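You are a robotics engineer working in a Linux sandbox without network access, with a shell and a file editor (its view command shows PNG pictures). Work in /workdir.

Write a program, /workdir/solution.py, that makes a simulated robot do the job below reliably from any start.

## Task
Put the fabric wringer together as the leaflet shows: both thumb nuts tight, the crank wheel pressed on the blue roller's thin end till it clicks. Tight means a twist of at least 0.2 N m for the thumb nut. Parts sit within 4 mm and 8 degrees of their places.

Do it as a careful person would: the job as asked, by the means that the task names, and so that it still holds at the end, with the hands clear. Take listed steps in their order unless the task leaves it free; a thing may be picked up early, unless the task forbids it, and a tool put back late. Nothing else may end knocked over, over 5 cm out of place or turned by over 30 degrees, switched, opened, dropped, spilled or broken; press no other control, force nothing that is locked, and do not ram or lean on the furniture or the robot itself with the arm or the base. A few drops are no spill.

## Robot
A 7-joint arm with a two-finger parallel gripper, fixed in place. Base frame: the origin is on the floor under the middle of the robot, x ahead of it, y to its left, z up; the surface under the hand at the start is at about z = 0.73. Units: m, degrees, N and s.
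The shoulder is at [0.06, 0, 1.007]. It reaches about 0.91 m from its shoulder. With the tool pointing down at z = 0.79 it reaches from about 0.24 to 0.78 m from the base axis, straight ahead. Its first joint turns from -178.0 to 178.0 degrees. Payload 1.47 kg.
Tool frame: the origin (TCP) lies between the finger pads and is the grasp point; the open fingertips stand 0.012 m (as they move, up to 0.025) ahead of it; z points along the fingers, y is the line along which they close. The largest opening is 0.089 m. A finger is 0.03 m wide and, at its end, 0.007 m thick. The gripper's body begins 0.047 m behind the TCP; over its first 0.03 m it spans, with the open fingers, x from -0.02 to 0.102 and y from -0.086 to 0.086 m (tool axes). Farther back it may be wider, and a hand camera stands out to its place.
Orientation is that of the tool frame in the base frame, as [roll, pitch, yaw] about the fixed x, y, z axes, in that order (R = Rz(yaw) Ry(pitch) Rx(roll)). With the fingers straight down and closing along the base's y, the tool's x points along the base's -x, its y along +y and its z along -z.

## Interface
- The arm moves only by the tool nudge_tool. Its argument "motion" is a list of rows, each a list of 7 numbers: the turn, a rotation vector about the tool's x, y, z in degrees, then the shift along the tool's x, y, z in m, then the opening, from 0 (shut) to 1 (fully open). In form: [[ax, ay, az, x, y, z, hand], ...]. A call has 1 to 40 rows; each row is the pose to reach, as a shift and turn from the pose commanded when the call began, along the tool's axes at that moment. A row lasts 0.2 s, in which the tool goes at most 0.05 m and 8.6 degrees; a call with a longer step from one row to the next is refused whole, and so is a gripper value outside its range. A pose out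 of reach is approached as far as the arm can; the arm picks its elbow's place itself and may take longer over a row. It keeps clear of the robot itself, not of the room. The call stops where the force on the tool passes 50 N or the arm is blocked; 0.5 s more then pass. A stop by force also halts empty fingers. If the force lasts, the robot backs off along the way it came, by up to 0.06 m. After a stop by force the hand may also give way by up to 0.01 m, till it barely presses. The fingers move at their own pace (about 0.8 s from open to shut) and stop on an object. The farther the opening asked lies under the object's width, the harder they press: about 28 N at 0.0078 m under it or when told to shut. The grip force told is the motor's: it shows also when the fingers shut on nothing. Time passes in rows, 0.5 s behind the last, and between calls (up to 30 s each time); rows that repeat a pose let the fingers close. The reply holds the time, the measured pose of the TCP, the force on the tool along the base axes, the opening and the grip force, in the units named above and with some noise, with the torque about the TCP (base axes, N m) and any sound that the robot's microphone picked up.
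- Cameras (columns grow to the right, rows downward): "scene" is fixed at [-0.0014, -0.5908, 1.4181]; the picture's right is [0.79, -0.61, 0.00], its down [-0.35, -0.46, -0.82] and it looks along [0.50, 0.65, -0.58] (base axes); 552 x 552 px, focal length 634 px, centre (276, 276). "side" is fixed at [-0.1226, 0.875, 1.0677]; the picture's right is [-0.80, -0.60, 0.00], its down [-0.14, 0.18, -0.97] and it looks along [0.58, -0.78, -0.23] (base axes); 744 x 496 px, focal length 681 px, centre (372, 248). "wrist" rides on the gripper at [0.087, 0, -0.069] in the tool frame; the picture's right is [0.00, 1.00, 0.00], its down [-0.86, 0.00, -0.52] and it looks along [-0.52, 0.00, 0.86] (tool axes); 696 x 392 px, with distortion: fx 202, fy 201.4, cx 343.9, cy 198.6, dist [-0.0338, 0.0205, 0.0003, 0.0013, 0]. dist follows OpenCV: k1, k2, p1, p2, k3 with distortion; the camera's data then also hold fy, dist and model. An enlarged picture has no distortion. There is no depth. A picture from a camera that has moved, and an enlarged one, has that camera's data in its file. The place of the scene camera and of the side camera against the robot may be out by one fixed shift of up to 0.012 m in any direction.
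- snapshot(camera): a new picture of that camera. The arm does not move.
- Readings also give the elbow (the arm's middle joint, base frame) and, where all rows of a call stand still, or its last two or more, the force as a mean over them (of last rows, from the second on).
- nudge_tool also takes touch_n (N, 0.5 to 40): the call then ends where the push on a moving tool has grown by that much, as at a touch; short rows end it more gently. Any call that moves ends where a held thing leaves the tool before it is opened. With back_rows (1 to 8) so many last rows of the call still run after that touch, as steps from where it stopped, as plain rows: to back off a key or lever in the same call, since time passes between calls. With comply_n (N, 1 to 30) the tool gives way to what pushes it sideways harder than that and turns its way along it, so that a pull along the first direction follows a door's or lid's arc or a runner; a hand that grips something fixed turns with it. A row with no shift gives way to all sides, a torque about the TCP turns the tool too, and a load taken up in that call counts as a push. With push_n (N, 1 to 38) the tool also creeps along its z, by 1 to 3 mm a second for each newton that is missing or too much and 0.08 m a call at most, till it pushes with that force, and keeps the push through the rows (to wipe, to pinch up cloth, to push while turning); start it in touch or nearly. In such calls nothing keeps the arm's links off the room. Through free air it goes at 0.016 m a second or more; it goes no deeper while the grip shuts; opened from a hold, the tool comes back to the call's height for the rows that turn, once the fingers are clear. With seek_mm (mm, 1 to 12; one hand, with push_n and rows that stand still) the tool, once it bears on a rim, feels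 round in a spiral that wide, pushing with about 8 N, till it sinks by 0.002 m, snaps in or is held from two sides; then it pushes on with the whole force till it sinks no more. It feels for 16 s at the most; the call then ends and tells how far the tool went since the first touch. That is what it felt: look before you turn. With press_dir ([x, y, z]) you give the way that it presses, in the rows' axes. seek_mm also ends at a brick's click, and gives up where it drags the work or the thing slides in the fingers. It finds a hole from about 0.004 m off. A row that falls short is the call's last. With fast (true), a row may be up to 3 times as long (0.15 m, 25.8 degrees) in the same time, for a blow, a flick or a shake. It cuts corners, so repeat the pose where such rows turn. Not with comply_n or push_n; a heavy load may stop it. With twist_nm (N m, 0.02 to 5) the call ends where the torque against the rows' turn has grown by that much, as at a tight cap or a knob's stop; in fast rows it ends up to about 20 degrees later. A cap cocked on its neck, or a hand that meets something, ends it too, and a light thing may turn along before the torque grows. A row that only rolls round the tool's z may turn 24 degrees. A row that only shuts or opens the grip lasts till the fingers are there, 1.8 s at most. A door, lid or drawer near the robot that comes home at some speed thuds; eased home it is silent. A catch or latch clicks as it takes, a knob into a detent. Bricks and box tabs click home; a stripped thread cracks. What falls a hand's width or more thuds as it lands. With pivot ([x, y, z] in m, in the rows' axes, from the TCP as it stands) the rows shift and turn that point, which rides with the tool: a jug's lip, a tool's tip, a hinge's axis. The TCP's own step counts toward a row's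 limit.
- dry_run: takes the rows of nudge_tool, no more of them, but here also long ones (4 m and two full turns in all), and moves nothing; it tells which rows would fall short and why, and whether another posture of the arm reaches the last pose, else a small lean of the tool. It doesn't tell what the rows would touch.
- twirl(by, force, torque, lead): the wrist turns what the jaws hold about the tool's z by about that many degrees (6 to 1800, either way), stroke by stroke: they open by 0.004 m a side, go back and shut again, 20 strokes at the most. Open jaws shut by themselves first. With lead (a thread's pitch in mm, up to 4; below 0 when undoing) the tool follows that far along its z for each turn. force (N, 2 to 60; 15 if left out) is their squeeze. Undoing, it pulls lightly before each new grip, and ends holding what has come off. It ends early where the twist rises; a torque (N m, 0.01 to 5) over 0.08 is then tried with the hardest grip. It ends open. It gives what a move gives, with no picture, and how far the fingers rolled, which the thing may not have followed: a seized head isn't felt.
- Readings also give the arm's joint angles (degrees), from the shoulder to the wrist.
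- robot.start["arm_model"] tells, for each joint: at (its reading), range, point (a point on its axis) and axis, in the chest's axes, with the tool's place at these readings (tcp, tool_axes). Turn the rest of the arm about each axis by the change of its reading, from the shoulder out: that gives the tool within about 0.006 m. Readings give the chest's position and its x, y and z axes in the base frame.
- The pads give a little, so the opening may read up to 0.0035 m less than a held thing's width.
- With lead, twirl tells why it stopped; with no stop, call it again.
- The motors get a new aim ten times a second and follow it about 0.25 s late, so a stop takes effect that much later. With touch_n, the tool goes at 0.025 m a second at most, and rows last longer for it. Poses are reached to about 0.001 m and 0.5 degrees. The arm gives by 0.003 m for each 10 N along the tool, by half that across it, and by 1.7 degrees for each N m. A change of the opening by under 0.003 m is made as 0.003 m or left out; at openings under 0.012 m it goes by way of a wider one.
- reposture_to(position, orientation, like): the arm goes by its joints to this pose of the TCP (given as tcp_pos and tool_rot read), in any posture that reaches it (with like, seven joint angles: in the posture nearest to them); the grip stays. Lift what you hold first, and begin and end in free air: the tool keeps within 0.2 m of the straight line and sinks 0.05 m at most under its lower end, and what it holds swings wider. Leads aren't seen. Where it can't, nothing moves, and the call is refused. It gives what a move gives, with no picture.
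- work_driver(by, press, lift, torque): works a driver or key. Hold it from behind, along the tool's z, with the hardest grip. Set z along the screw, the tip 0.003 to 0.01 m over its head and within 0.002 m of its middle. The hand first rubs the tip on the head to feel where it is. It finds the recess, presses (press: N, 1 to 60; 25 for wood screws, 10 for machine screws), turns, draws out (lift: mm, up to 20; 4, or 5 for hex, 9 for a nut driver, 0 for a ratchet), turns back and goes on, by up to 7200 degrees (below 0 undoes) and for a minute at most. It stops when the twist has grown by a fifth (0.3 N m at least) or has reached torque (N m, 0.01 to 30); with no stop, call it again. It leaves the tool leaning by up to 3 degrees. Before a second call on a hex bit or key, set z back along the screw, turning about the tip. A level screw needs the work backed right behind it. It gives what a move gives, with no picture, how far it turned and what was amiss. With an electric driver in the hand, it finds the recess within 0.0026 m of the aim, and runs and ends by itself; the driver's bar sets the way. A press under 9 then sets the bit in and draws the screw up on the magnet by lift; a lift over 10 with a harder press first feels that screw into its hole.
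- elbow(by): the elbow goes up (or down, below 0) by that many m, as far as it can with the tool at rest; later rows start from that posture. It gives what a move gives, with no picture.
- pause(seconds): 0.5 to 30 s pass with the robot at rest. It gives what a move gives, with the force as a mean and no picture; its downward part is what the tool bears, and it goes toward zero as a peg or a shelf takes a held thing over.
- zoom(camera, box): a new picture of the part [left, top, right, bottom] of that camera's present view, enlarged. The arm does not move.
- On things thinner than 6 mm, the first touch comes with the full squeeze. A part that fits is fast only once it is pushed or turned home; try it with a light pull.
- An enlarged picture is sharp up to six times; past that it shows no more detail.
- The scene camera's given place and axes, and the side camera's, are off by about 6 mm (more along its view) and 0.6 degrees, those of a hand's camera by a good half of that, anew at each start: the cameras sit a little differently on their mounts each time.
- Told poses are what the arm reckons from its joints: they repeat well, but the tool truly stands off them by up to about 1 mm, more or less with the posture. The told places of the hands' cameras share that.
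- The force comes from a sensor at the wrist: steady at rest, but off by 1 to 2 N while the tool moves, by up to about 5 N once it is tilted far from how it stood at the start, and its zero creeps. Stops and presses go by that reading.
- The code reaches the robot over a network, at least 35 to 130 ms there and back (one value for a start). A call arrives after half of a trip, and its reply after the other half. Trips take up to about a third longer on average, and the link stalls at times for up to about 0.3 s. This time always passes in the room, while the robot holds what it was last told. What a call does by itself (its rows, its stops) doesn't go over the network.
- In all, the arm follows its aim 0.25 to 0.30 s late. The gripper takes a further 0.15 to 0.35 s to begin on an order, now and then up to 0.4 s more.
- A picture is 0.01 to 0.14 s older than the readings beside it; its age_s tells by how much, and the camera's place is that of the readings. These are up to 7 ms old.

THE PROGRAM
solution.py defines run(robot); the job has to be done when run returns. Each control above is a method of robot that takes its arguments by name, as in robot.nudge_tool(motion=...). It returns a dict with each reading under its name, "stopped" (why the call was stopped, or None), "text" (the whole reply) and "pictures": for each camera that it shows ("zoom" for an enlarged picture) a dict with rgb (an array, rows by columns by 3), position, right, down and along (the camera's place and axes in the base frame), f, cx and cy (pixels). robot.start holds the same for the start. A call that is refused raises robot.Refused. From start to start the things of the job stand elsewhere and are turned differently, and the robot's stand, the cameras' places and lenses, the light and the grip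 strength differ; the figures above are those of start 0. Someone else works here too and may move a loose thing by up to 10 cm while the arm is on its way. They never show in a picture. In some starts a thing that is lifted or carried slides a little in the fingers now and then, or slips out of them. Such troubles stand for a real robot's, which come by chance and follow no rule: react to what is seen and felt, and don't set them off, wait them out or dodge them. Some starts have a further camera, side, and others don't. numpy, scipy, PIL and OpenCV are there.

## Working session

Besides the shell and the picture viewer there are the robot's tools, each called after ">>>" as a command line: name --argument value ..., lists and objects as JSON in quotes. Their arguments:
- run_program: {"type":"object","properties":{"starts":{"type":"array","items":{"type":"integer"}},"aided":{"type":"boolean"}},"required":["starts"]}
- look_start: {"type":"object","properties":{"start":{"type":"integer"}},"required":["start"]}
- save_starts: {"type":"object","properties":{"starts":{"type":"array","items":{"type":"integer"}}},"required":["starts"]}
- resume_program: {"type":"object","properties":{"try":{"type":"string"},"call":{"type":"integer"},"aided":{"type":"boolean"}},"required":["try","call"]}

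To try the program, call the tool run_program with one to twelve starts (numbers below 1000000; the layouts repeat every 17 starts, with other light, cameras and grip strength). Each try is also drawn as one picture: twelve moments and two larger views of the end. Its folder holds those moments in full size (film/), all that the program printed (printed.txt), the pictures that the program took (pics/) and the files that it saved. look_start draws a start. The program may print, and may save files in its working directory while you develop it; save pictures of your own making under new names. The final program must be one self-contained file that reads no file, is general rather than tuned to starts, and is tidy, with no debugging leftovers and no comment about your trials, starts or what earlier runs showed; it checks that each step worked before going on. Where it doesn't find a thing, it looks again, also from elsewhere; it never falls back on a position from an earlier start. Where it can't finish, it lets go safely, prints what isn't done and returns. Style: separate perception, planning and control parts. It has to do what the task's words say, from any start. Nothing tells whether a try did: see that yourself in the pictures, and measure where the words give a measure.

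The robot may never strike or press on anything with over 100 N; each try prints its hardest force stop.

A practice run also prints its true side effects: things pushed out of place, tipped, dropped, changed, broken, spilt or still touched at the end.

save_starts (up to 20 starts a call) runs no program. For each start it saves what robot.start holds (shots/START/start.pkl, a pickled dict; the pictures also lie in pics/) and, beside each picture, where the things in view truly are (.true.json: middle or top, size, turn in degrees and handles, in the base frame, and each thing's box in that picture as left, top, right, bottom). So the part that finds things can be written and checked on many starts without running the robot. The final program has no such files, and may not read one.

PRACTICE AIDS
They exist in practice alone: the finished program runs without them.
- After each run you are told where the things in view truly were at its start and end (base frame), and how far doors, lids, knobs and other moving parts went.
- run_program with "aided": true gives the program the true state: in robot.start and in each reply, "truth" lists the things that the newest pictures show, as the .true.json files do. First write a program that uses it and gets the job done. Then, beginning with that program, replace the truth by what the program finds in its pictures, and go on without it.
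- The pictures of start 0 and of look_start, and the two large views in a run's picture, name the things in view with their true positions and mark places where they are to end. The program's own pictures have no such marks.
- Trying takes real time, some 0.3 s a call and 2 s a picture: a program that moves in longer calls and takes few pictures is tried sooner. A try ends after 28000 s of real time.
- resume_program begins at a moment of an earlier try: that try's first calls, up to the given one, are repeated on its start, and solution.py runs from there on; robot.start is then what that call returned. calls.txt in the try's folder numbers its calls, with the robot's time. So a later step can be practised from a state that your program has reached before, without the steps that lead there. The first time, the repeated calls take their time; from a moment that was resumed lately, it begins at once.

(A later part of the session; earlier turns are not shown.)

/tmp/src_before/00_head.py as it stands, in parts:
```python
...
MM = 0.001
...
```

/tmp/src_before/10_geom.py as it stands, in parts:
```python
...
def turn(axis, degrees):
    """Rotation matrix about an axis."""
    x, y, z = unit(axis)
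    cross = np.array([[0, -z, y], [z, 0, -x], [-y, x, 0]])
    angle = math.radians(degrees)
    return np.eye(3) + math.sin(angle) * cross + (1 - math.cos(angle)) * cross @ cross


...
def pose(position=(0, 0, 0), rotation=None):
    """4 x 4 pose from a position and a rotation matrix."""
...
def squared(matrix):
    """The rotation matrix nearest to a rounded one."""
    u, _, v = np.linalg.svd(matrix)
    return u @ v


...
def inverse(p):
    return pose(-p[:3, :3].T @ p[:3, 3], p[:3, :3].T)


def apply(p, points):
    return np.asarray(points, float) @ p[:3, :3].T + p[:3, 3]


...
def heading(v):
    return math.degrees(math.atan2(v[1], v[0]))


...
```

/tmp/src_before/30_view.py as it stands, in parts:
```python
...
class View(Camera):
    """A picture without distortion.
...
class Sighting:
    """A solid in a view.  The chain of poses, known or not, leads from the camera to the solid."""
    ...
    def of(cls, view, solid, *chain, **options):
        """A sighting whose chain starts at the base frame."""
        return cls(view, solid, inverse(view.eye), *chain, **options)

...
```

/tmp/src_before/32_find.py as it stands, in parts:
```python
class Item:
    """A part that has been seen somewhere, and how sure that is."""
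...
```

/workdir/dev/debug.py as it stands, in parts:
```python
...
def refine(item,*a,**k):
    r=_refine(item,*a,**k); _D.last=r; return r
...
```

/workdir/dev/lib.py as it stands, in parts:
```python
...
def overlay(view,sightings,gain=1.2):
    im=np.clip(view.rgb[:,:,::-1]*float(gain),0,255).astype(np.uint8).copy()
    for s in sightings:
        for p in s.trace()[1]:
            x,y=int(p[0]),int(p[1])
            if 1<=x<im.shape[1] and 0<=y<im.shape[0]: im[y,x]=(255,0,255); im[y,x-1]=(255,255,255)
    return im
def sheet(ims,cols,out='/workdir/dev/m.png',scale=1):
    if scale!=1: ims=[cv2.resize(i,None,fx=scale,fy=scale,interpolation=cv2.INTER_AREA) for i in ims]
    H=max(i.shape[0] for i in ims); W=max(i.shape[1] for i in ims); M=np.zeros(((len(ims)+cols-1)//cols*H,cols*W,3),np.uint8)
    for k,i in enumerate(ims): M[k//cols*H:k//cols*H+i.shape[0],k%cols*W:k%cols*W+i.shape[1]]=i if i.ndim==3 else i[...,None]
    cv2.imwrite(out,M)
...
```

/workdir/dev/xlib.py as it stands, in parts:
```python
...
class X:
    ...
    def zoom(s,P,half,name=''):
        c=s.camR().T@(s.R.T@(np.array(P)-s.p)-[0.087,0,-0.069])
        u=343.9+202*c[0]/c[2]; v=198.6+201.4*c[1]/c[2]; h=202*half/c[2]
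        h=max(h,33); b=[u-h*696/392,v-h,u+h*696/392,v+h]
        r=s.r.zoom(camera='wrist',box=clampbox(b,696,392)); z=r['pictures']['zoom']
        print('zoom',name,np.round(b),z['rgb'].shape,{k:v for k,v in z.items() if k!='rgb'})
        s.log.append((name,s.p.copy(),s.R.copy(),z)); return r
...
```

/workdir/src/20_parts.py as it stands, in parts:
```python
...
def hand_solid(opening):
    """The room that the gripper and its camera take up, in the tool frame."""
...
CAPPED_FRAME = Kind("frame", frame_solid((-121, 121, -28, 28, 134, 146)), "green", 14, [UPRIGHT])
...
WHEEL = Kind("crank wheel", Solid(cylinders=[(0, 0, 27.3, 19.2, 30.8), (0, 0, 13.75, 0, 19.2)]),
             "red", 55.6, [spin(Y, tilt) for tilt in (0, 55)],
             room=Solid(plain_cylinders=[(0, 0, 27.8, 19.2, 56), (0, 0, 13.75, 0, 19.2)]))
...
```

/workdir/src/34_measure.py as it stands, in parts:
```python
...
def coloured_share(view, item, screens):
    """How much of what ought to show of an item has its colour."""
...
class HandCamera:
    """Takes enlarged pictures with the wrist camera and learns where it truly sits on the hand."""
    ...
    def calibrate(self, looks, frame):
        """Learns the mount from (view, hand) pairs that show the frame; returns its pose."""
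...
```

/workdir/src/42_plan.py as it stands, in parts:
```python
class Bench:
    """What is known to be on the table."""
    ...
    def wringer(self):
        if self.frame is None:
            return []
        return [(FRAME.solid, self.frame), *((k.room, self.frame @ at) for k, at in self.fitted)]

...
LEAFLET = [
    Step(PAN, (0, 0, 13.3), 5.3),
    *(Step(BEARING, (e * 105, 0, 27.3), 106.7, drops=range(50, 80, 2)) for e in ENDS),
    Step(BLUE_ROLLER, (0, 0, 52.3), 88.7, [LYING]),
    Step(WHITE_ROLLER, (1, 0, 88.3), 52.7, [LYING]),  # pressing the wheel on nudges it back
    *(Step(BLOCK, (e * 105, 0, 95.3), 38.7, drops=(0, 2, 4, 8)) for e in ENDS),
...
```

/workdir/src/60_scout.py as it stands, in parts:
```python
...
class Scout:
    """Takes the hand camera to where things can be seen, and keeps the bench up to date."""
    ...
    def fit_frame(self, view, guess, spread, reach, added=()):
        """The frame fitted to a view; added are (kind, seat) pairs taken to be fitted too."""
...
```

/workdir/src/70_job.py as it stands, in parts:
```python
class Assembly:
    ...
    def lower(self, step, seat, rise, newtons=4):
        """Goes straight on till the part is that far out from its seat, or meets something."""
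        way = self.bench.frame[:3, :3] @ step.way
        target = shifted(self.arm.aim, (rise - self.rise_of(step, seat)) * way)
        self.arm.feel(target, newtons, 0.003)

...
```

```bash
cd /workdir; rm -rf runs/04[79]_start117/pics runs/050_start117/pics; awk '$2>1090 && $2<1420 {printf "%s:%s:%s ", $1,$2,substr($4,1,4)}' runs/046_start114/calls.txt | cut -c1-3000; echo; python - <<'X'
import glob,json
fs=sorted(glob.glob('runs/046_start114/pics/*zoom.png'),key=lambda f:int(f.split('/')[-1].split('_')[0]))
calls=[l.split() for l in open('runs/046_start114/calls.txt')]
z=[c for c in calls if len(c)>3 and c[3]=='zoom']
print(len(fs),len(z))
print([(i,c[0],c[1]) for i,c in enumerate(z) if 1090<float(c[1])<1330])
X
```

```text
479:1096.2:nudg 480:1098.0:nudg 481:1098.8:nudg 482:1100.0:nudg 483:1101.2:nudg 484:1102.1:nudg 485:1102.2:dry_ 486:1107.0:nudg 487:1107.0:zoom 488:1110.2:dry_ 489:1114.8:nudg 490:1114.9:zoom 491:1115.0:dry_ 492:1116.8:nudg 493:1116.8:zoom 494:1122.9:dry_ 495:1124.5:nudg 496:1125.5:nudg 497:1128.7:nudg 498:1130.6:nudg 499:1130.7:zoom 500:1132.2:nudg 501:1133.1:dry_ 502:1136.7:nudg 503:1139.2:repo 504:1144.0:nudg 505:1144.0:zoom 506:1147.1:nudg 507:1147.2:zoom 508:1149.1:nudg 509:1149.9:nudg 510:1151.3:nudg 511:1158.4:nudg 512:1159.4:nudg 513:1161.1:nudg 514:1163.2:nudg 515:1163.5:dry_ 516:1164.5:nudg 517:1167.4:repo 518:1169.8:nudg 519:1169.8:zoom 520:1171.2:dry_ 521:1175.6:nudg 522:1175.7:zoom 523:1176.9:dry_ 524:1183.5:nudg 525:1185.1:nudg 526:1185.1:zoom 527:1186.3:dry_ 528:1189.3:nudg 529:1189.3:zoom 530:1189.5:dry_ 531:1192.9:nudg 532:1193.0:zoom 533:1193.1:dry_ 534:1196.5:nudg 535:1196.6:zoom 536:1196.8:dry_ 537:1200.2:nudg 538:1200.2:zoom 539:1200.4:dry_ 540:1203.0:nudg 541:1203.1:zoom 542:1203.3:dry_ 543:1206.9:nudg 544:1206.9:zoom 545:1207.1:dry_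 546:1210.5:nudg 547:1210.5:zoom 548:1210.7:dry_ 549:1214.3:nudg 550:1214.4:zoom 551:1214.5:dry_ 552:1218.9:nudg 553:1219.0:zoom 554:1219.2:dry_ 555:1227.9:nudg 556:1228.9:nudg 557:1229.0:zoom 558:1229.2:dry_ 559:1231.0:nudg 560:1231.0:zoom 561:1231.2:dry_ 562:1234.2:nudg 563:1234.2:zoom 564:1234.4:dry_ 565:1237.8:nudg 566:1237.8:zoom 567:1238.0:dry_ 568:1241.4:nudg 569:1241.4:zoom 570:1241.7:dry_ 571:1244.2:nudg 572:1244.3:zoom 573:1244.5:dry_ 574:1248.1:nudg 575:1248.2:zoom 576:1248.3:dry_ 577:1251.7:nudg 578:1251.8:zoom 579:1252.0:dry_ 580:1255.5:nudg 581:1255.6:zoom 582:1255.7:dry_ 583:1260.9:nudg 584:1261.0:zoom 585:1261.2:dry_ 586:1269.8:nudg 587:1270.7:nudg 588:1270.8:zoom 589:1271.0:dry_ 590:1276.2:nudg 591:1276.2:zoom 592:1276.4:dry_ 593:1278.4:nudg 594:1278.4:zoom 595:1278.6:dry_ 596:1280.8:nudg 597:1280.9:zoom 598:1281.0:dry_ 599:1284.4:nudg 600:1284.5:zoom 601:1284.7:dry_ 602:1288.1:nudg 603:1288.1:zoom 604:1288.3:dry_ 605:1291.7:nudg 606:1291.8:zoom 607:1292.0:dry_ 608:1294.6:nudg 609:1294.6:zoom 610:1294.8:dry_ 611:1298.4:nudg 612:1298.5:zoom 613:1298.6:dry_ 614:1302.0:nudg 615:1302.1:zoom 616:1302.3:dry_ 617:1305.8:nudg 618:1305.9:zoom 619:1306.1:dry_ 620:1311.1:nudg 621:1311.1:zoom 622:1311.3:dry_ 623:1319.9:nudg 624:1320.9:nudg 625:1321.0:zoom 626:1321.1:dry_ 627:1326.3:nudg 628:1326.4:zoom 629:1326.5:dry_ 630:1328.5:nudg 631:1328.6:zoom 632:1328.7:dry_ 633:1330.9:nudg 634:1331.0:zoom 635:1331.2:dry_ 636:1334.5:nudg 637:1334.6:zoom 638:1334.8:dry_ 639:1338.2:nudg 640:1338.2:zoom 641:1338.4:dry_ 642:1341.8:nudg 643:1341.9:zoom 644:1342.0:dry_ 645:1344.7:nudg 646:1344.7:zoom 647:1344.9:dry_ 648:1348.5:nudg 649:1348.6:zoom 650:1348.8:dry_ 651:1352.1:nudg 652:1352.2:zoom 653:1352.4:dry_ 654:1356.0:nudg 655:1356.0:zoom 656:1356.2:dry_ 657:1361.3:nudg 658:1361.4:zoom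 659:1361.6:dry_ 660:1370.2:nudg 661:1371.2:nudg 662:1371.2:zoom 663:1371.4:dry_ 664:1376.6:nudg 665:1376.7:zoom 666:1376

203 203
[(98, '487', '1107.0'), (99, '490', '1114.9'), (100, '493', '1116.8'), (101, '499', '1130.7'), (102, '505', '1144.0'), (103, '507', '1147.2'), (104, '519', '1169.8'), (105, '522', '1175.7'), (106, '526', '1185.1'), (107, '529', '1189.3'), (108, '532', '1193.0'), (109, '535', '1196.6'), (110, '538', '1200.2'), (111, '541', '1203.1'), (112, '544', '1206.9'), (113, '547', '1210.5'), (114, '550', '1214.4'), (115, '553', '1219.0'), (116, '557', '1229.0'), (117, '560', '1231.0'), (118, '563', '1234.2'), (119, '566', '1237.8'), (120, '569', '1241.4'), (121, '572', '1244.3'), (122, '575', '1248.2'), (123, '578', '1251.8'), (124, '581', '1255.6'), (125, '584', '1261.0'), (126, '588', '1270.8'), (127, '591', '1276.2'), (128, '594', '1278.4'), (129, '597', '1280.9'), (130, '600', '1284.5'), (131, '603', '1288.1'), (132, '606', '1291.8'), (133, '609', '1294.6'), (134, '612', '1298.5'), (135, '615', '1302.1'), (136, '618', '1305.9'), (137, '621', '1311.1'), (138, '625', '1321.0'), (139, '628', '1326.4'), (140, '631', '1328.6')]
```

```bash
cd /workdir; python - <<'X'
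from PIL import Image
import glob
fs=sorted(glob.glob('runs/046_start114/pics/*zoom.png'),key=lambda f:int(f.split('/')[-1].split('_')[0]))
W=Image.new('RGB',(1392,780))
for k,n in enumerate((103,104,105,106)):
    W.paste(Image.open(fs[n]).convert('RGB'),((k%2)*696,(k//2)*390))
W.save('/tmp/a.png')
X
```

```text
(no output)
```

View /tmp/a.png

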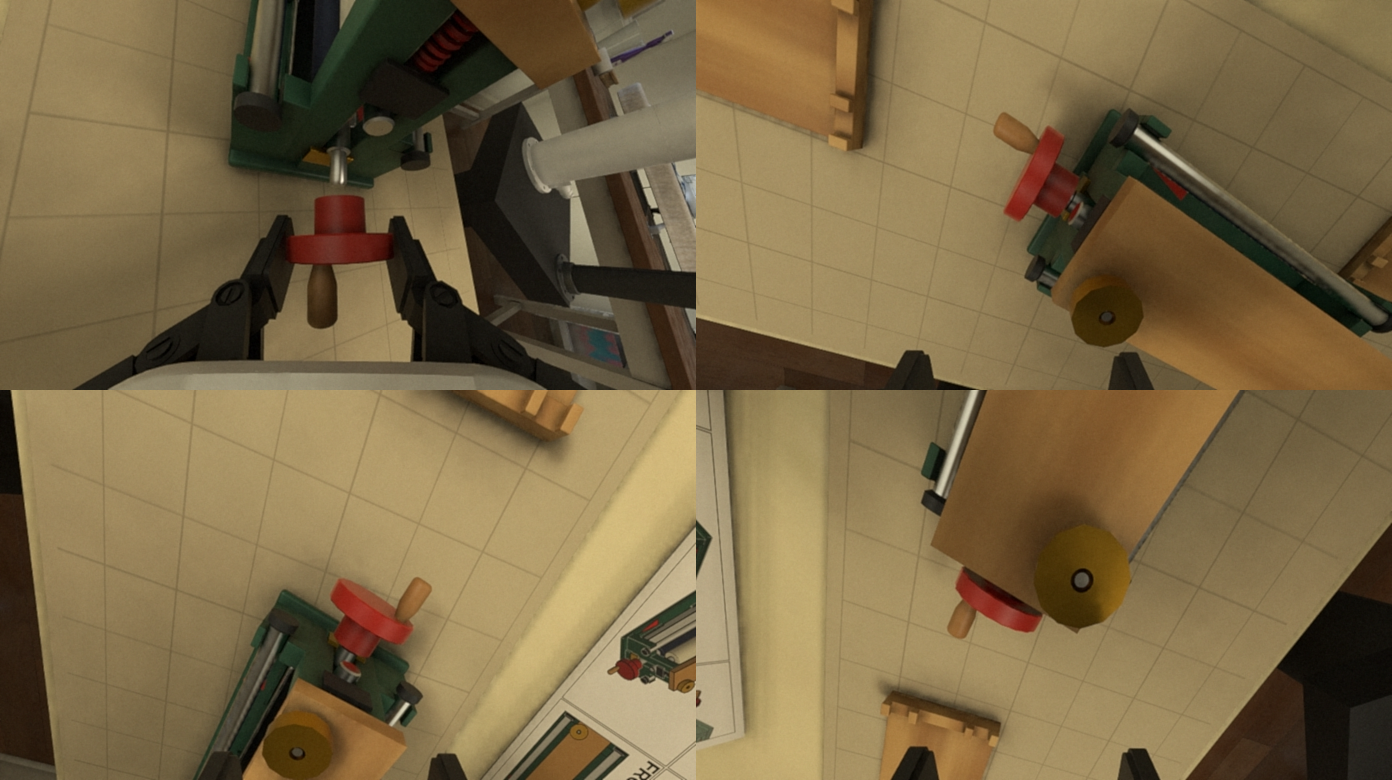

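```bash
cd /workdir; cat src/30_view.py | sed -n 1,243p | grep -n "class View" -A62 | cut -d- -f2- | head -90; sed -n 50,62p src/32_find.py; cat runs/046_start114/pics/006_zoom.json | tr -d '\n ' | cut -c1-600; echo; head -20 runs/046_start114/calls.txt | awk '{printf "%s:%s ", $1,$4}'
```

```text
66:class View(Camera):
    """A picture without distortion.

    mount corrects the place that is told for its camera.  balance is the table's colour in an
    earlier picture, which stands in when this one shows too little of the table.
    """

    def __init__(self, picture, mount=np.eye(4), balance=None):
        self.rgb = np.asarray(picture["rgb"])
        axes = squared(np.array([picture["right"], picture["down"], picture["along"]]).T)
        self.told = pose(picture["position"], axes)
        super().__init__(self.told @ inverse(mount), picture["f"], (picture["cx"], picture["cy"]),
                         self.rgb.shape[1::-1])
        self.tones = cv2.GaussianBlur(np.log(self.rgb.astype(np.float32) + 25), (0, 0), 0.9)
        self.smooth = cv2.GaussianBlur(self.rgb, (0, 0), 0.8)
        red, green, blue = np.log(self.smooth.astype(np.float32) + 8).transpose(2, 0, 1)
        self.hues = warm, cold, _ = np.array([red - green, blue - green, green])
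        beige = (np.abs(warm - 0.15) < 0.2) & (np.abs(cold + 0.4) < 0.28) & (green > 4.2)
        if balance is None or beige.mean() > 0.35:
            balance = np.median(self.hues[:, beige | (not beige.any())], axis=1)
        self.balance = balance

    def colours(self):
        """How much each pixel looks like each material, judged against the table's own colour."""
        warm, cold, light = self.hues - self.balance[:, None, None]
        step = max(12, round(self.focal / 27))
        around = cv2.resize(ndimage.median_filter(light[::step, ::step], 9), tuple(self.size))
        glint = ramp(light - np.maximum(around, 0), 0.15, 0.3) * (self.smooth[..., 0] > 245)
        plain = ramp(np.abs(warm), 0.25, 0.17)
        grey = plain * ramp(cold, 0.04, 0.11) * ramp(cold, 0.42, 0.34)
        return {
            "green": ramp(warm, -0.13, -0.25) * ramp(cold, 0.35, 0.25),
            "red": ramp(warm, 0.3, 0.5),
            "blue": ramp(cold, 0.25, 0.38) * ramp(light, -0.2, -0.4),
            "brass": np.maximum(ramp(cold, -0.28, -0.48) * ramp(warm, 0.6, 0.45), glint),
            "black": plain * ramp(light - np.maximum(around, -0.3), -0.45, -0.75)
                     * ramp(cold, -0.3, -0.1),
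            "steel": grey * ramp(light, -1.3, -1.0),
            "white": grey * ramp(light, -0.35, -0.05),
            "wood": ramp(warm - cold, 0.05, 0.15) * ramp(cold, -0.5, -0.4) * ramp(warm, 0.4, 0.3)
                    * ramp(light, -0.6, -0.35),
            "table": ramp(np.hypot(warm, cold), 0.25, 0.15) * ramp(light, -0.8, -0.55),
        }

    def layers(self):
        return np.dstack([self.tones, 0.3 * self.colours["red"].astype(np.float32)])

    def find_edges(self, pixels, normals, reach, by_red):
        """Offset along each normal of the likeliest edge within reach, and its contrast.

        by_red: the points at which only a change from red to not red counts.
        """
        offsets = np.arange(-reach - 1.5, reach + 1.6, 0.5)
        tangents = normals[:, ::-1] * (1, -1)
        line = pixels[:, None] + offsets[:, None] * normals[:, None] - 0.5
        profile = np.mean([cv2.remap(self.layers, (line + k * tangents[:, None]).astype(np.float32),
                                     None, cv2.INTER_LINEAR, borderMode=cv2.BORDER_REPLICATE)
                           for k in (-1.5, 0, 1.5)], axis=0)
        profile *= np.where(by_red[:, None, None], (0, 0, 0, 1), (1, 1, 1, 0))
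        slope = np.linalg.norm(profile[:, 4:] - profile[:, :-4], axis=2)
        before, here, after = slope[:, :-2], slope[:, 1:-1], slope[:, 2:]
        line = spin(Z, heading((view.eye - views[-1].eye)[:3, 3]))
        slack = [] if view is views[-1] else [Unknown(line, (0, 0.8, 0.3, 0, 0, 0)), inverse(line)]
        sightings.append(Sighting.of(view, item.kind.solid, *slack, unknown, held, screens=hiding))
    fit(sightings, reach)
    support = np.average([s.support() for s in sightings], 0, [s.share + 1e-6 for s in sightings])
    item = Item(item.kind, unknown.pose @ held, support)
    item.share = max(s.share for s in sightings)
    return item


def peaks(image, floor, gap, most):
    """Column and row of the highest spots of an image."""
    tops = np.argwhere((image > floor) & (image == ndimage.maximum_filter(image, 2 * gap + 1)))
{"position":[0.5317,0.3559,1.1779],"right":[0.5988,-0.8008,0.0023],"down":[-0.7696,-0.5746,0.2784],"along":[-0.2217,-0.1685,-0.9605],"f":352.0,"cx":350.8,"cy":318.1,"age_s":0.032}

1:reposture_to 2:zoom 3:dry_run 4:nudge_tool 5:zoom 6:dry_run 7:nudge_tool 8:zoom 9:dry_run 10:nudge_tool 11:zoom 12:dry_run 13:nudge_tool 14:zoom 15:dry_run 16:nudge_tool 17:nudge_tool 18:nudge_tool 19:nudge_tool 20:dry_run 
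```

```bash
cd /workdir; cat > dev/clean.py <<'X'
exec(open('/workdir/dev/rv.py').read())
class Clean:
    """Views of a run without debug logs."""
    def __init__(s,name,frame_xy,yaw,calib=(2,3,4)):
        s.d=f'/workdir/runs/{name}'; s.fs=sorted(glob.glob(s.d+'/pics/*_zoom.png'),key=lambda f:int(f.split('/')[-1].split('_')[0]))
        w=s.pic(s.d+'/pics/000_wrist.png'); s.cam=HandCamera.__new__(HandCamera); s.cam.lens=View(w); s.cam.mount=np.eye(4)
        eye=View(w).told; R=eye[:3,:3]@np.array([[0,1,0],[-.857,0,-.515],[-.515,0,.857]]); s.cam.told=inverse(pose(eye[:3,3]-R@(.087,0,-.069),squared(R)))@eye
        s.bal=[]; b=None
        for f in s.fs: b=View(s.pic(f),balance=b).balance; s.bal.append(b)
        F=pose((*frame_xy,.739),turn(Z,yaw))
        f=s.cam.calibrate([(s.view(i),s.hand(i,.0888)) for i in calib],F); s.cam.lower(f[2,3]-.739); s.F=F
    def pic(s,f): return {**json.load(open(f[:-4]+'.json')),'rgb':cv2.imread(f)[:,:,::-1].copy()}
    def view(s,i): return View(s.pic(s.fs[i]),s.cam.mount,s.bal[max(i-1,0)])
    def tool(s,i): return s.view(i).told@inverse(s.cam.told)
    def hand(s,i,w): return hand_solid(w),s.tool(i)
X
cat > /tmp/t.py <<'X'
exec(open('/workdir/dev/clean.py').read())
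C=Clean('046_start114',(0.494,0.342),41)
b=Bench(.739); b.fitted=[(s.kind,s.seats[0]) for s in LEAFLET[:-1]]; st=LEAFLET[-1]; seat=st.seats[0]
class H: 
    load=None
    def bodies(s): return [s.h]
S=Scout.__new__(Scout); S.bench=b; S.hand=H()
v=C.view(104); 
ray=v.eye[:3,:3]@np.r_[(np.array([351.,185])-v.centre)/v.focal,1]; P=v.eye[:3,3]+ray*(.791-v.eye[2,3])/ray[2]; print(P)
ims=[]
best=None
for yaw in range(0,360,6):
    F=pose(P*(1,1,0)+.739*Z,turn(Z,yaw))@pose(-.138*X); S.hand.h=C.hand(104,.066)
    s=S.fit_frame(v,F,(7,7,1,0,0,3),7*MM,[(WHEEL,seat)])
    if s.share>.15 and (best is None or s.merit>best.merit): best=s
F=best.pose; print(F[:3,3],heading(F[:3,0]),best.merit)
for i in (102,103,104,105,106):
    v=C.view(i); S.hand.h=C.hand(i,.066); b.frame=F
    s=S.fit_frame(v,F,(4,4,1,0,0,.05),4*MM,[(WHEEL,seat)]); scr=[S.hand.h,*b.wringer()]
    r=refine(Item(WHEEL,F@seat),[v],st.play,3*MM,[scr]); 
    print(i,'frame',round(s.merit,2),round(s.share,2),(inverse(F)@s.pose)[:3,3]*1e3,'wheel',round(r.merit,2),round(coloured_share(v,r,scr),2),(inverse(F)@r.pose)[:3,3]*1e3,v.balance)
    ims.append(overlay(v,[Sighting.of(v,CAPPED_FRAME.solid,F,screens=[S.hand.h]),Sighting.of(v,WHEEL.solid,r.pose,screens=scr)]))
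sheet(ims[1:],2,'/tmp/a.png')
X
OMP_NUM_THREADS=1 python /tmp/t.py
```

```text
[0.4  0.44 0.79]
[0.47 0.33 0.74] 123.86409661129258 0.6368509129332748
102 frame 0.36 0.17 [ 0.21 -0.57  0.23] wheel 0.19 0.0 [120.73   0.65  52.44] [ 0.14 -0.36  4.68]
103 frame 0.33 0.24 [ 2.66 -0.87  0.63] wheel 0.24 0.07 [120.32   0.36  52.31] [ 0.14 -0.35  4.74]
104 frame 0.64 0.47 [0. 0. 0.] wheel 0.89 0.99 [122.01  -0.61  52.61] [ 0.14 -0.36  4.82]
105 frame 0.8 0.37 [-0.44 -1.36 -0.81] wheel 0.84 0.92 [122.24  -1.07  52.35] [ 0.13 -0.36  5.02]
106 frame 0.69 0.18 [0.57 0.47 0.26] wheel 0.85 0.83 [121.71   0.32  52.93] [ 0.14 -0.37  4.9 ]
```

```bash
cd /workdir; cat >> /tmp/t.py <<'X'
print('---')
b.fitted=[(s.kind,s.seats[0]) for s in LEAFLET[:-1]]
for i in (96,97,98,102,103,104,105):
    v=C.view(i); S.hand.h=C.hand(i,.056 if i in(102,103) else .066)
    c=[S.fit_frame(v,F@pose((x*MM,y*MM,0),turn(Z,w)),(5,5,1,0,0,2),5*MM) for x in(-10,0,10,20) for y in(-10,0,10) for w in(-4,0,4)]
    s=max(c,key=lambda s:s.merit); d=inverse(F)@s.pose
    print(i,round(s.merit,2),round(s.share,2),d[:3,3]*1e3,round(heading(d[:3,0]),1), 'crank end',apply(d,(.12,0,0))*1e3)
X
OMP_NUM_THREADS=1 python /tmp/t.py | sed -n '/---/,$p'
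```

```text
---
96 0.37 0.54 [  8.42 -11.86  -0.29] 3.2 crank end [128.24  -5.21  -0.29]
97 0.27 0.62 [  9.75 -10.23   0.05] -0.5 crank end [129.75 -11.17   0.05]
98 0.77 0.71 [3.83 8.01 0.69] 4.5 crank end [123.46  17.41   0.69]
102 0.71 0.22 [ 4.29  8.07 -0.56] 5.2 crank end [123.79  18.98  -0.56]
103 0.83 0.24 [ 4.31  8.09 -0.66] 5.0 crank end [123.85  18.61  -0.66]
104 0.63 0.5 [-0.01 -0.   -0.01] 0.0 crank end [119.99   0.    -0.01]
105 0.79 0.39 [-0.45 -1.51 -0.81] 0.1 crank end [119.55  -1.32  -0.81]
```

```bash
cd /workdir; cat > solution.py <<'X'
def run(robot):
    s=robot.start
    print({k:s[k] for k in('tcp_pos','tool_rot','grip_width','ft_force','joint angles','elbow','stopped') if k in s})
X
```

```text
(no output)
```

>>> resume_program --try "046_start114" --call 513

```text
start 114: the program ran to its end; ended at 1161 s after 0 calls; force stops 0; side effects: none; picture: runs/051_start114/film.png
truly, at the start (base frame, m): wringer frame middle [0.494, 0.342, 0.819], turned 41.0 degrees; drip pan middle [0.628, 0.119, 0.747], turned -45.0 degrees; blue drive roller middle [0.221, 0.596, 0.764], turned -135.0 degrees; white roller middle [0.265, 0.654, 0.764], turned -135.0 degrees; top bar middle [0.144, 0.532, 0.745], turned -45.0 degrees; brass bearing middle [0.269, 0.371, 0.748], turned -42.0 degrees; pressure block middle [0.363, 0.419, 0.752], turned -179.0 degrees; red spring middle [0.377, 0.185, 0.749], turned -125.0 degrees; guide rod middle [0.667, 0.2, 0.757], turned 45.0 degrees; brass bearing middle [0.332, 0.344, 0.748], turned 23.0 degrees; pressure block middle [0.294, 0.404, 0.752], turned 28.0 degrees; red spring middle [0.521, 0.231, 0.749], turned 146.0 degrees; guide rod middle [0.701, 0.234, 0.757], turned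 45.0 degrees; thumb nut middle [0.237, 0.308, 0.746], turned 175.0 degrees; thumb nut middle [0.521, 0.091, 0.746], turned -45.0 degrees; crank wheel middle [0.585, 0.02, 0.767], turned -45.0 degrees
truly, at the end (base frame, m): wringer frame middle [0.464, 0.326, 0.819], turned 129.0 degrees; drip pan middle [0.464, 0.325, 0.76], turned 129.0 degrees; blue drive roller middle [0.459, 0.332, 0.791], turned 40.0 degrees; white roller middle [0.463, 0.326, 0.827], turned -141.0 degrees; top bar middle [0.463, 0.326, 0.879], turned -51.0 degrees; brass bearing middle [0.398, 0.408, 0.775], turned -51.0 degrees; pressure block middle [0.398, 0.407, 0.847], turned 129.0 degrees; red spring middle [0.397, 0.407, 0.862], turned -101.0 degrees; guide rod middle [0.428, 0.298, 0.809], turned 39.0 degrees; brass bearing middle [0.531, 0.244, 0.775], turned 129.0 degrees; pressure block middle [0.53, 0.244, 0.847], turned -51.0 degrees; red spring middle [0.53, 0.243, 0.862], turned 150.0 degrees; guide rod middle [0.499, 0.354, 0.809], turned -141.0 degrees; thumb nut middle [0.544, 0.255, 0.892], turned -137.0 degrees; thumb nut middle [0.384, 0.396, 0.892], turned 41.0 degrees; crank wheel middle [0.37, 0.44, 0.791], turned 40.0 degrees
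{'tcp_pos': [0.3688, 0.4459, 0.7958], 'tool_rot': [140.0, -37.7, -25.5], 'grip_width': 0.0615, 'ft_force': [0.4, -0.2, 0.8], 'joint angles': [74.1, 70.8, -15.7, 43.2, -15.4, 110.2, 102.8], 'elbow': [0.1538, 0.2781, 1.0558], 'stopped': None}
```

>>> resume_program --try "046_start114" --call 516

```text
start 114: the program ran to its end; ended at 1165 s after 0 calls; force stops 0; side effects: none; picture: runs/052_start114/film.png
truly, at the start (base frame, m): wringer frame middle [0.494, 0.342, 0.819], turned 41.0 degrees; drip pan middle [0.628, 0.119, 0.747], turned -45.0 degrees; blue drive roller middle [0.221, 0.596, 0.764], turned -135.0 degrees; white roller middle [0.265, 0.654, 0.764], turned -135.0 degrees; top bar middle [0.144, 0.532, 0.745], turned -45.0 degrees; brass bearing middle [0.269, 0.371, 0.748], turned -42.0 degrees; pressure block middle [0.363, 0.419, 0.752], turned -179.0 degrees; red spring middle [0.377, 0.185, 0.749], turned -125.0 degrees; guide rod middle [0.667, 0.2, 0.757], turned 45.0 degrees; brass bearing middle [0.332, 0.344, 0.748], turned 23.0 degrees; pressure block middle [0.294, 0.404, 0.752], turned 28.0 degrees; red spring middle [0.521, 0.231, 0.749], turned 146.0 degrees; guide rod middle [0.701, 0.234, 0.757], turned 45.0 degrees; thumb nut middle [0.237, 0.308, 0.746], turned 175.0 degrees; thumb nut middle [0.521, 0.091, 0.746], turned -45.0 degrees; crank wheel middle [0.585, 0.02, 0.767], turned -45.0 degrees
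truly, at the end (base frame, m): wringer frame middle [0.464, 0.326, 0.819], turned 129.0 degrees; drip pan middle [0.464, 0.325, 0.76], turned 129.0 degrees; blue drive roller middle [0.459, 0.332, 0.791], turned 40.0 degrees; white roller middle [0.463, 0.326, 0.827], turned -141.0 degrees; top bar middle [0.463, 0.326, 0.879], turned -51.0 degrees; brass bearing middle [0.398, 0.408, 0.775], turned -51.0 degrees; pressure block middle [0.398, 0.407, 0.847], turned 129.0 degrees; red spring middle [0.397, 0.407, 0.862], turned -101.0 degrees; guide rod middle [0.428, 0.298, 0.809], turned 39.0 degrees; brass bearing middle [0.531, 0.244, 0.775], turned 129.0 degrees; pressure block middle [0.53, 0.244, 0.847], turned -51.0 degrees; red spring middle [0.53, 0.243, 0.862], turned 150.0 degrees; guide rod middle [0.499, 0.354, 0.809], turned -141.0 degrees; thumb nut middle [0.544, 0.255, 0.892], turned -137.0 degrees; thumb nut middle [0.384, 0.396, 0.892], turned 41.0 degrees; crank wheel middle [0.37, 0.44, 0.791], turned 40.0 degrees
{'tcp_pos': [0.3654, 0.4593, 0.8077], 'tool_rot': [140.2, -37.6, -25.5], 'grip_width': 0.0615, 'ft_force': [0.4, -0.4, 0.8], 'joint angles': [77.4, 83.9, -47.0, 22.3, 11.5, 120.3, 93.3], 'elbow': [0.1619, 0.2801, 1.002], 'stopped': None}
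```

```bash
cd /workdir; cat src/40_kin.py | sed -n 1,85p; grep -n "def cleared" -B1 -A75 src/42_plan.py | cut -d- -f2-
```

```text
# ======================================================================================
# Planning
# ======================================================================================

class Kinematics:
    """The arm's joints: where they put the tool, and which angles reach a pose."""

    USUAL = np.array([0.0, 0.0, 0.0, 125.0, 0.0, 55.0, 0.0])
    STRAIN = np.array([0.0, 0.3, 1.0, 0.0, 0.25, 0.0, 0.1])
    NEAREST = 0.2
    MARGIN = np.array([10.0, 10.0, 10.0, 3.0, 12.0, 10.0, 8.0])

    def __init__(self, start):
        model = start["arm_model"]
        chest = pose(start["chest position"], np.array(start["chest axes"]).T)
        self.at = np.array(model["at"])
        self.limits = np.array(model["range"]).T + np.outer([1, -1], self.MARGIN)
        self.points = apply(chest, model["point"])
        self.axes = np.array([unit(a) for a in model["axis"]]) @ chest[:3, :3].T
        self.tool = chest @ pose(model["tcp"], squared(np.array(model["tool_axes"]).T))
        self.shoulder = self.points[1]
        self.cross = np.array([np.cross(np.eye(3), a) for a in self.axes])

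    def forward(self, joints):
        """Tool poses, joint points and joint axes for rows of joint angles."""
        angles = np.radians(np.atleast_2d(joints) - self.at)[..., None, None]
        steps = np.tile(np.eye(4), (len(angles), 7, 1, 1))
        steps[..., :3, :3] += (np.sin(angles) * self.cross
                               + (1 - np.cos(angles)) * (self.cross @ self.cross))
        steps[..., :3, 3] = self.points - np.einsum("njab,jb->nja", steps[..., :3, :3], self.points)
        for j in range(1, 7):
            steps[:, j] = steps[:, j - 1] @ steps[:, j]
        points = np.einsum("njab,jb->nja", steps[..., :3, :3], self.points) + steps[..., :3, 3]
        axes = np.einsum("njab,jb->nja", steps[..., :3, :3], self.axes)
        return steps[:, 6] @ self.tool, points, axes

    def solve(self, targets, seeds, rounds=30, relax=0.0):
        """Joint angles for each target from its seed, and whether they reach it."""
        joints = np.array(seeds, float)
        for left in range(rounds, -1, -1):
            tools, points, axes = self.forward(joints)
            turns = Rotation.from_matrix(targets[:, :3, :3] @ tools[:, :3, :3].transpose(0, 2, 1))
            error = np.c_[(targets - tools)[:, :3, 3], 0.3 * turns.as_rotvec()]
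            if left == 0:
                return joints, np.linalg.norm(error, axis=1) < 1.0 * MM
            columns = np.dstack([np.cross(axes, tools[:, None, :3, 3] - points), 0.3 * axes])
            drift = np.radians(self.USUAL - joints) * self.STRAIN * (relax if left > 8 else 0)
            error -= np.einsum("nja,nj->na", columns, drift)
            gram = columns.transpose(0, 2, 1) @ columns + 2e-4 * np.eye(6)
            step = np.degrees(drift + (columns @ np.linalg.solve(gram, error[..., None]))[..., 0])
            step /= np.maximum(1, np.abs(step).max(axis=1, keepdims=True) / 25)
            joints = np.clip(joints + step, *self.limits)

    def strain(self, joints):
        """How awkward a posture is: far from the usual one, near a limit or near a dead point."""
        room = np.minimum(joints - self.limits[0], self.limits[1] - joints)
        cramped = (np.maximum(0, 1 - room[..., [4, 6]] / 25) ** 2).sum(axis=-1)
        cramped += np.maximum(0, 1 - room[..., 3] / 12) ** 2 / 2
        dead = np.maximum(0, 1 - joints[..., 5] / 22) ** 2
        return ((self.STRAIN * np.radians(joints - self.USUAL) ** 2).sum(axis=-1)
                + cramped + np.minimum(dead, 1.5))

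    def postures(self, targets):
        """The least awkward posture for each target and its strain, infinite if out of reach."""
        targets = np.asarray(targets)
        variants = [(0, 0, 55), (0, 70, 55), (0, -70, 55), (0, 0, -25), (35, 0, 55), (-35, 0, 55)]
        seeds = np.tile(self.USUAL, (len(targets), len(variants), 1))
        seeds[:, :, [2, 4, 5]] = variants
        for target, rows in zip(targets, seeds):
            azimuth = heading(target[:3, 3] - 0.2 * target[:3, 2] - self.shoulder)
            rows[:, 0] = azimuth - rows[:, 2]
        tools = self.forward(seeds.reshape(-1, 7))[0]
        many = np.repeat(targets, len(variants), axis=0)
        turns = tools[:, :3, :3].transpose(0, 2, 1) @ many[:, :3, :3]
        roll = np.arctan2(turns[:, 1, 0] - turns[:, 0, 1], turns[:, 0, 0] + turns[:, 1, 1])
        seeds = seeds.reshape(-1, 7)
        seeds[:, 6] = np.degrees(roll)
        joints, reached = self.solve(many, seeds, relax=0.3)
        wrists = self.forward(joints)[1][:, 4] - self.shoulder
        reached &= (np.hypot(wrists[:, 0], wrists[:, 1]) > self.NEAREST) | (wrists[:, 2] > -0.005)
        strains = np.where(reached, self.strain(joints), np.inf).reshape(len(targets), -1)
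        best = strains.argmin(axis=1) + np.arange(len(targets)) * len(variants)
        return joints[best], strains.min(axis=1)

440:    def cleared(self, tool, cloud):
        """The pose, raised till a cloud of points that rides with the tool is clear of all."""
        while True:
            points = apply(tool, cloud)
            room = min(self.bench.gap(points, None, self.MARGIN),
                       points[:, 2].min() - self.bench.height)
            if room > self.MARGIN - 0.1 * MM:
                return tool
            tool = shifted(tool, max(self.MARGIN - room, 5 * MM) * Z)

    def within_reach(self, tool, cloud):
        """The nearest pose in free air that the arm reaches: more upright, or nearer its middle."""
        outward = (tool[:3, 3] - self.kinematics.shoulder) * (1, 1, 0)
        inward = unit(outward) * np.sign(0.4 - np.linalg.norm(outward))
        lean, axis = angle_between(tool[:3, 2], -Z), np.cross(tool[:3, 2], -Z)
        righted = [pose(tool[:3, 3], turn(axis, by) @ tool[:3, :3])
                   for by in np.arange(2, min(lean, 15) + 0.1, 2)]
        drawn_in = [shifted(tool, by * inward) for by in np.arange(1, 20) * 0.015]
        for option in [tool, *righted, *drawn_in]:
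            free = self.cleared(option, cloud)
            if np.isfinite(self.efforts([free], 0.015)[0]):
                return free
        return None

    def path(self, start, joints, end, end_joints, cloud):
        """Waypoints that rise over whatever lies between two poses, and turn as the joints do."""
        turned = np.abs(end_joints - joints)[4:].max()
        count = math.ceil(max(1, gap_between(start, end)[0] / 0.025, turned / 12))
        shares = np.linspace(0, 1, count + 1)
        guides = self.kinematics.forward(joints + np.outer(shares, end_joints - joints))[0]
        ends = np.array([start[:3, 3], end[:3, 3]]) - guides[[0, -1], :3, 3] * (1, 1, 0)
        poses = [pose(guide[:3, 3] * (1, 1, 0) + ends[0] + s * (ends[1] - ends[0]), guide[:3, :3])
                 for s, guide in zip(shares, guides)]
        poses[0], poses[-1] = start, end
        heights = np.array([self.cleared(p, cloud)[2, 3] for p in poses])
        heights = np.minimum(np.maximum.accumulate(heights),
                             np.maximum.accumulate(heights[::-1])[::-1])
        heights = ndimage.maximum_filter1d(heights, 3, mode="nearest")
        return [shifted(p, (h - p[2, 3]) * Z) for p, h in zip(poses, heights)] + [end]


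def crosswise(frame):
    """The heading across the frame that leads away from the robot."""
    return heading(frame[:3, 1] * np.copysign(1, frame[:3, 1] @ frame[:3, 3]))


def hovering(pick):
    """The tool pose from which the hand has its last look at a part."""
    return shifted(pick @ pose(-0.05 * Z), 0.025 * Z)


def viewpoint(camera, point, yaw, distance, aside=15, lean=0):
    """The tool pose from which a point lies that far from the hand camera.

    aside: the angle from the fingers' direction to the point.  lean: how far the fingers point
    away from straight down, toward the camera's side.
    """
    rotation = downward(yaw) @ turn(Y, lean)
    return pose(point - rotation @ (camera.told[:3, 3] + distance * turn(Y, -aside) @ Z), rotation)


class Step:
    """One line of the leaflet: a part and its place in the frame (millimetres).

    entry: how far from its place it first meets the frame.  turns: the ways round in which it
    may go there.  drops: how far above its place it may be let go, the best first.  way: the
    direction from which it comes.  Nudges are the pushes (N) that help it in, each with how far
    around it feels for the way.  Slack is how far short of its place it may seem to stop.
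    """

    def __init__(self, kind, place, entry, turns=(UPRIGHT,), drops=(0,), way=Z):
        self.kind, self.entry, self.drops, self.way = kind, entry * MM, np.array(drops) * MM, way
        self.seats = [pose(np.array(place) * MM) @ t for t in turns]
        self.nudges = [(7, 4 * MM)] if kind in (NUT, WHEEL) else [(6, 0), (9, 0), (12, 0)]
        self.slack = {PAN: 12, ROD: 4.5, BAR: 7, BLUE_ROLLER: 7, WHITE_ROLLER: 7}.get(kind, 2) * MM
        self.play = (1, 1, 0.5, 2, 2, 2) if kind in SMALL_KINDS else (1.2, 0.7, 0.4, 0.3, 0.3, 0.5)
```

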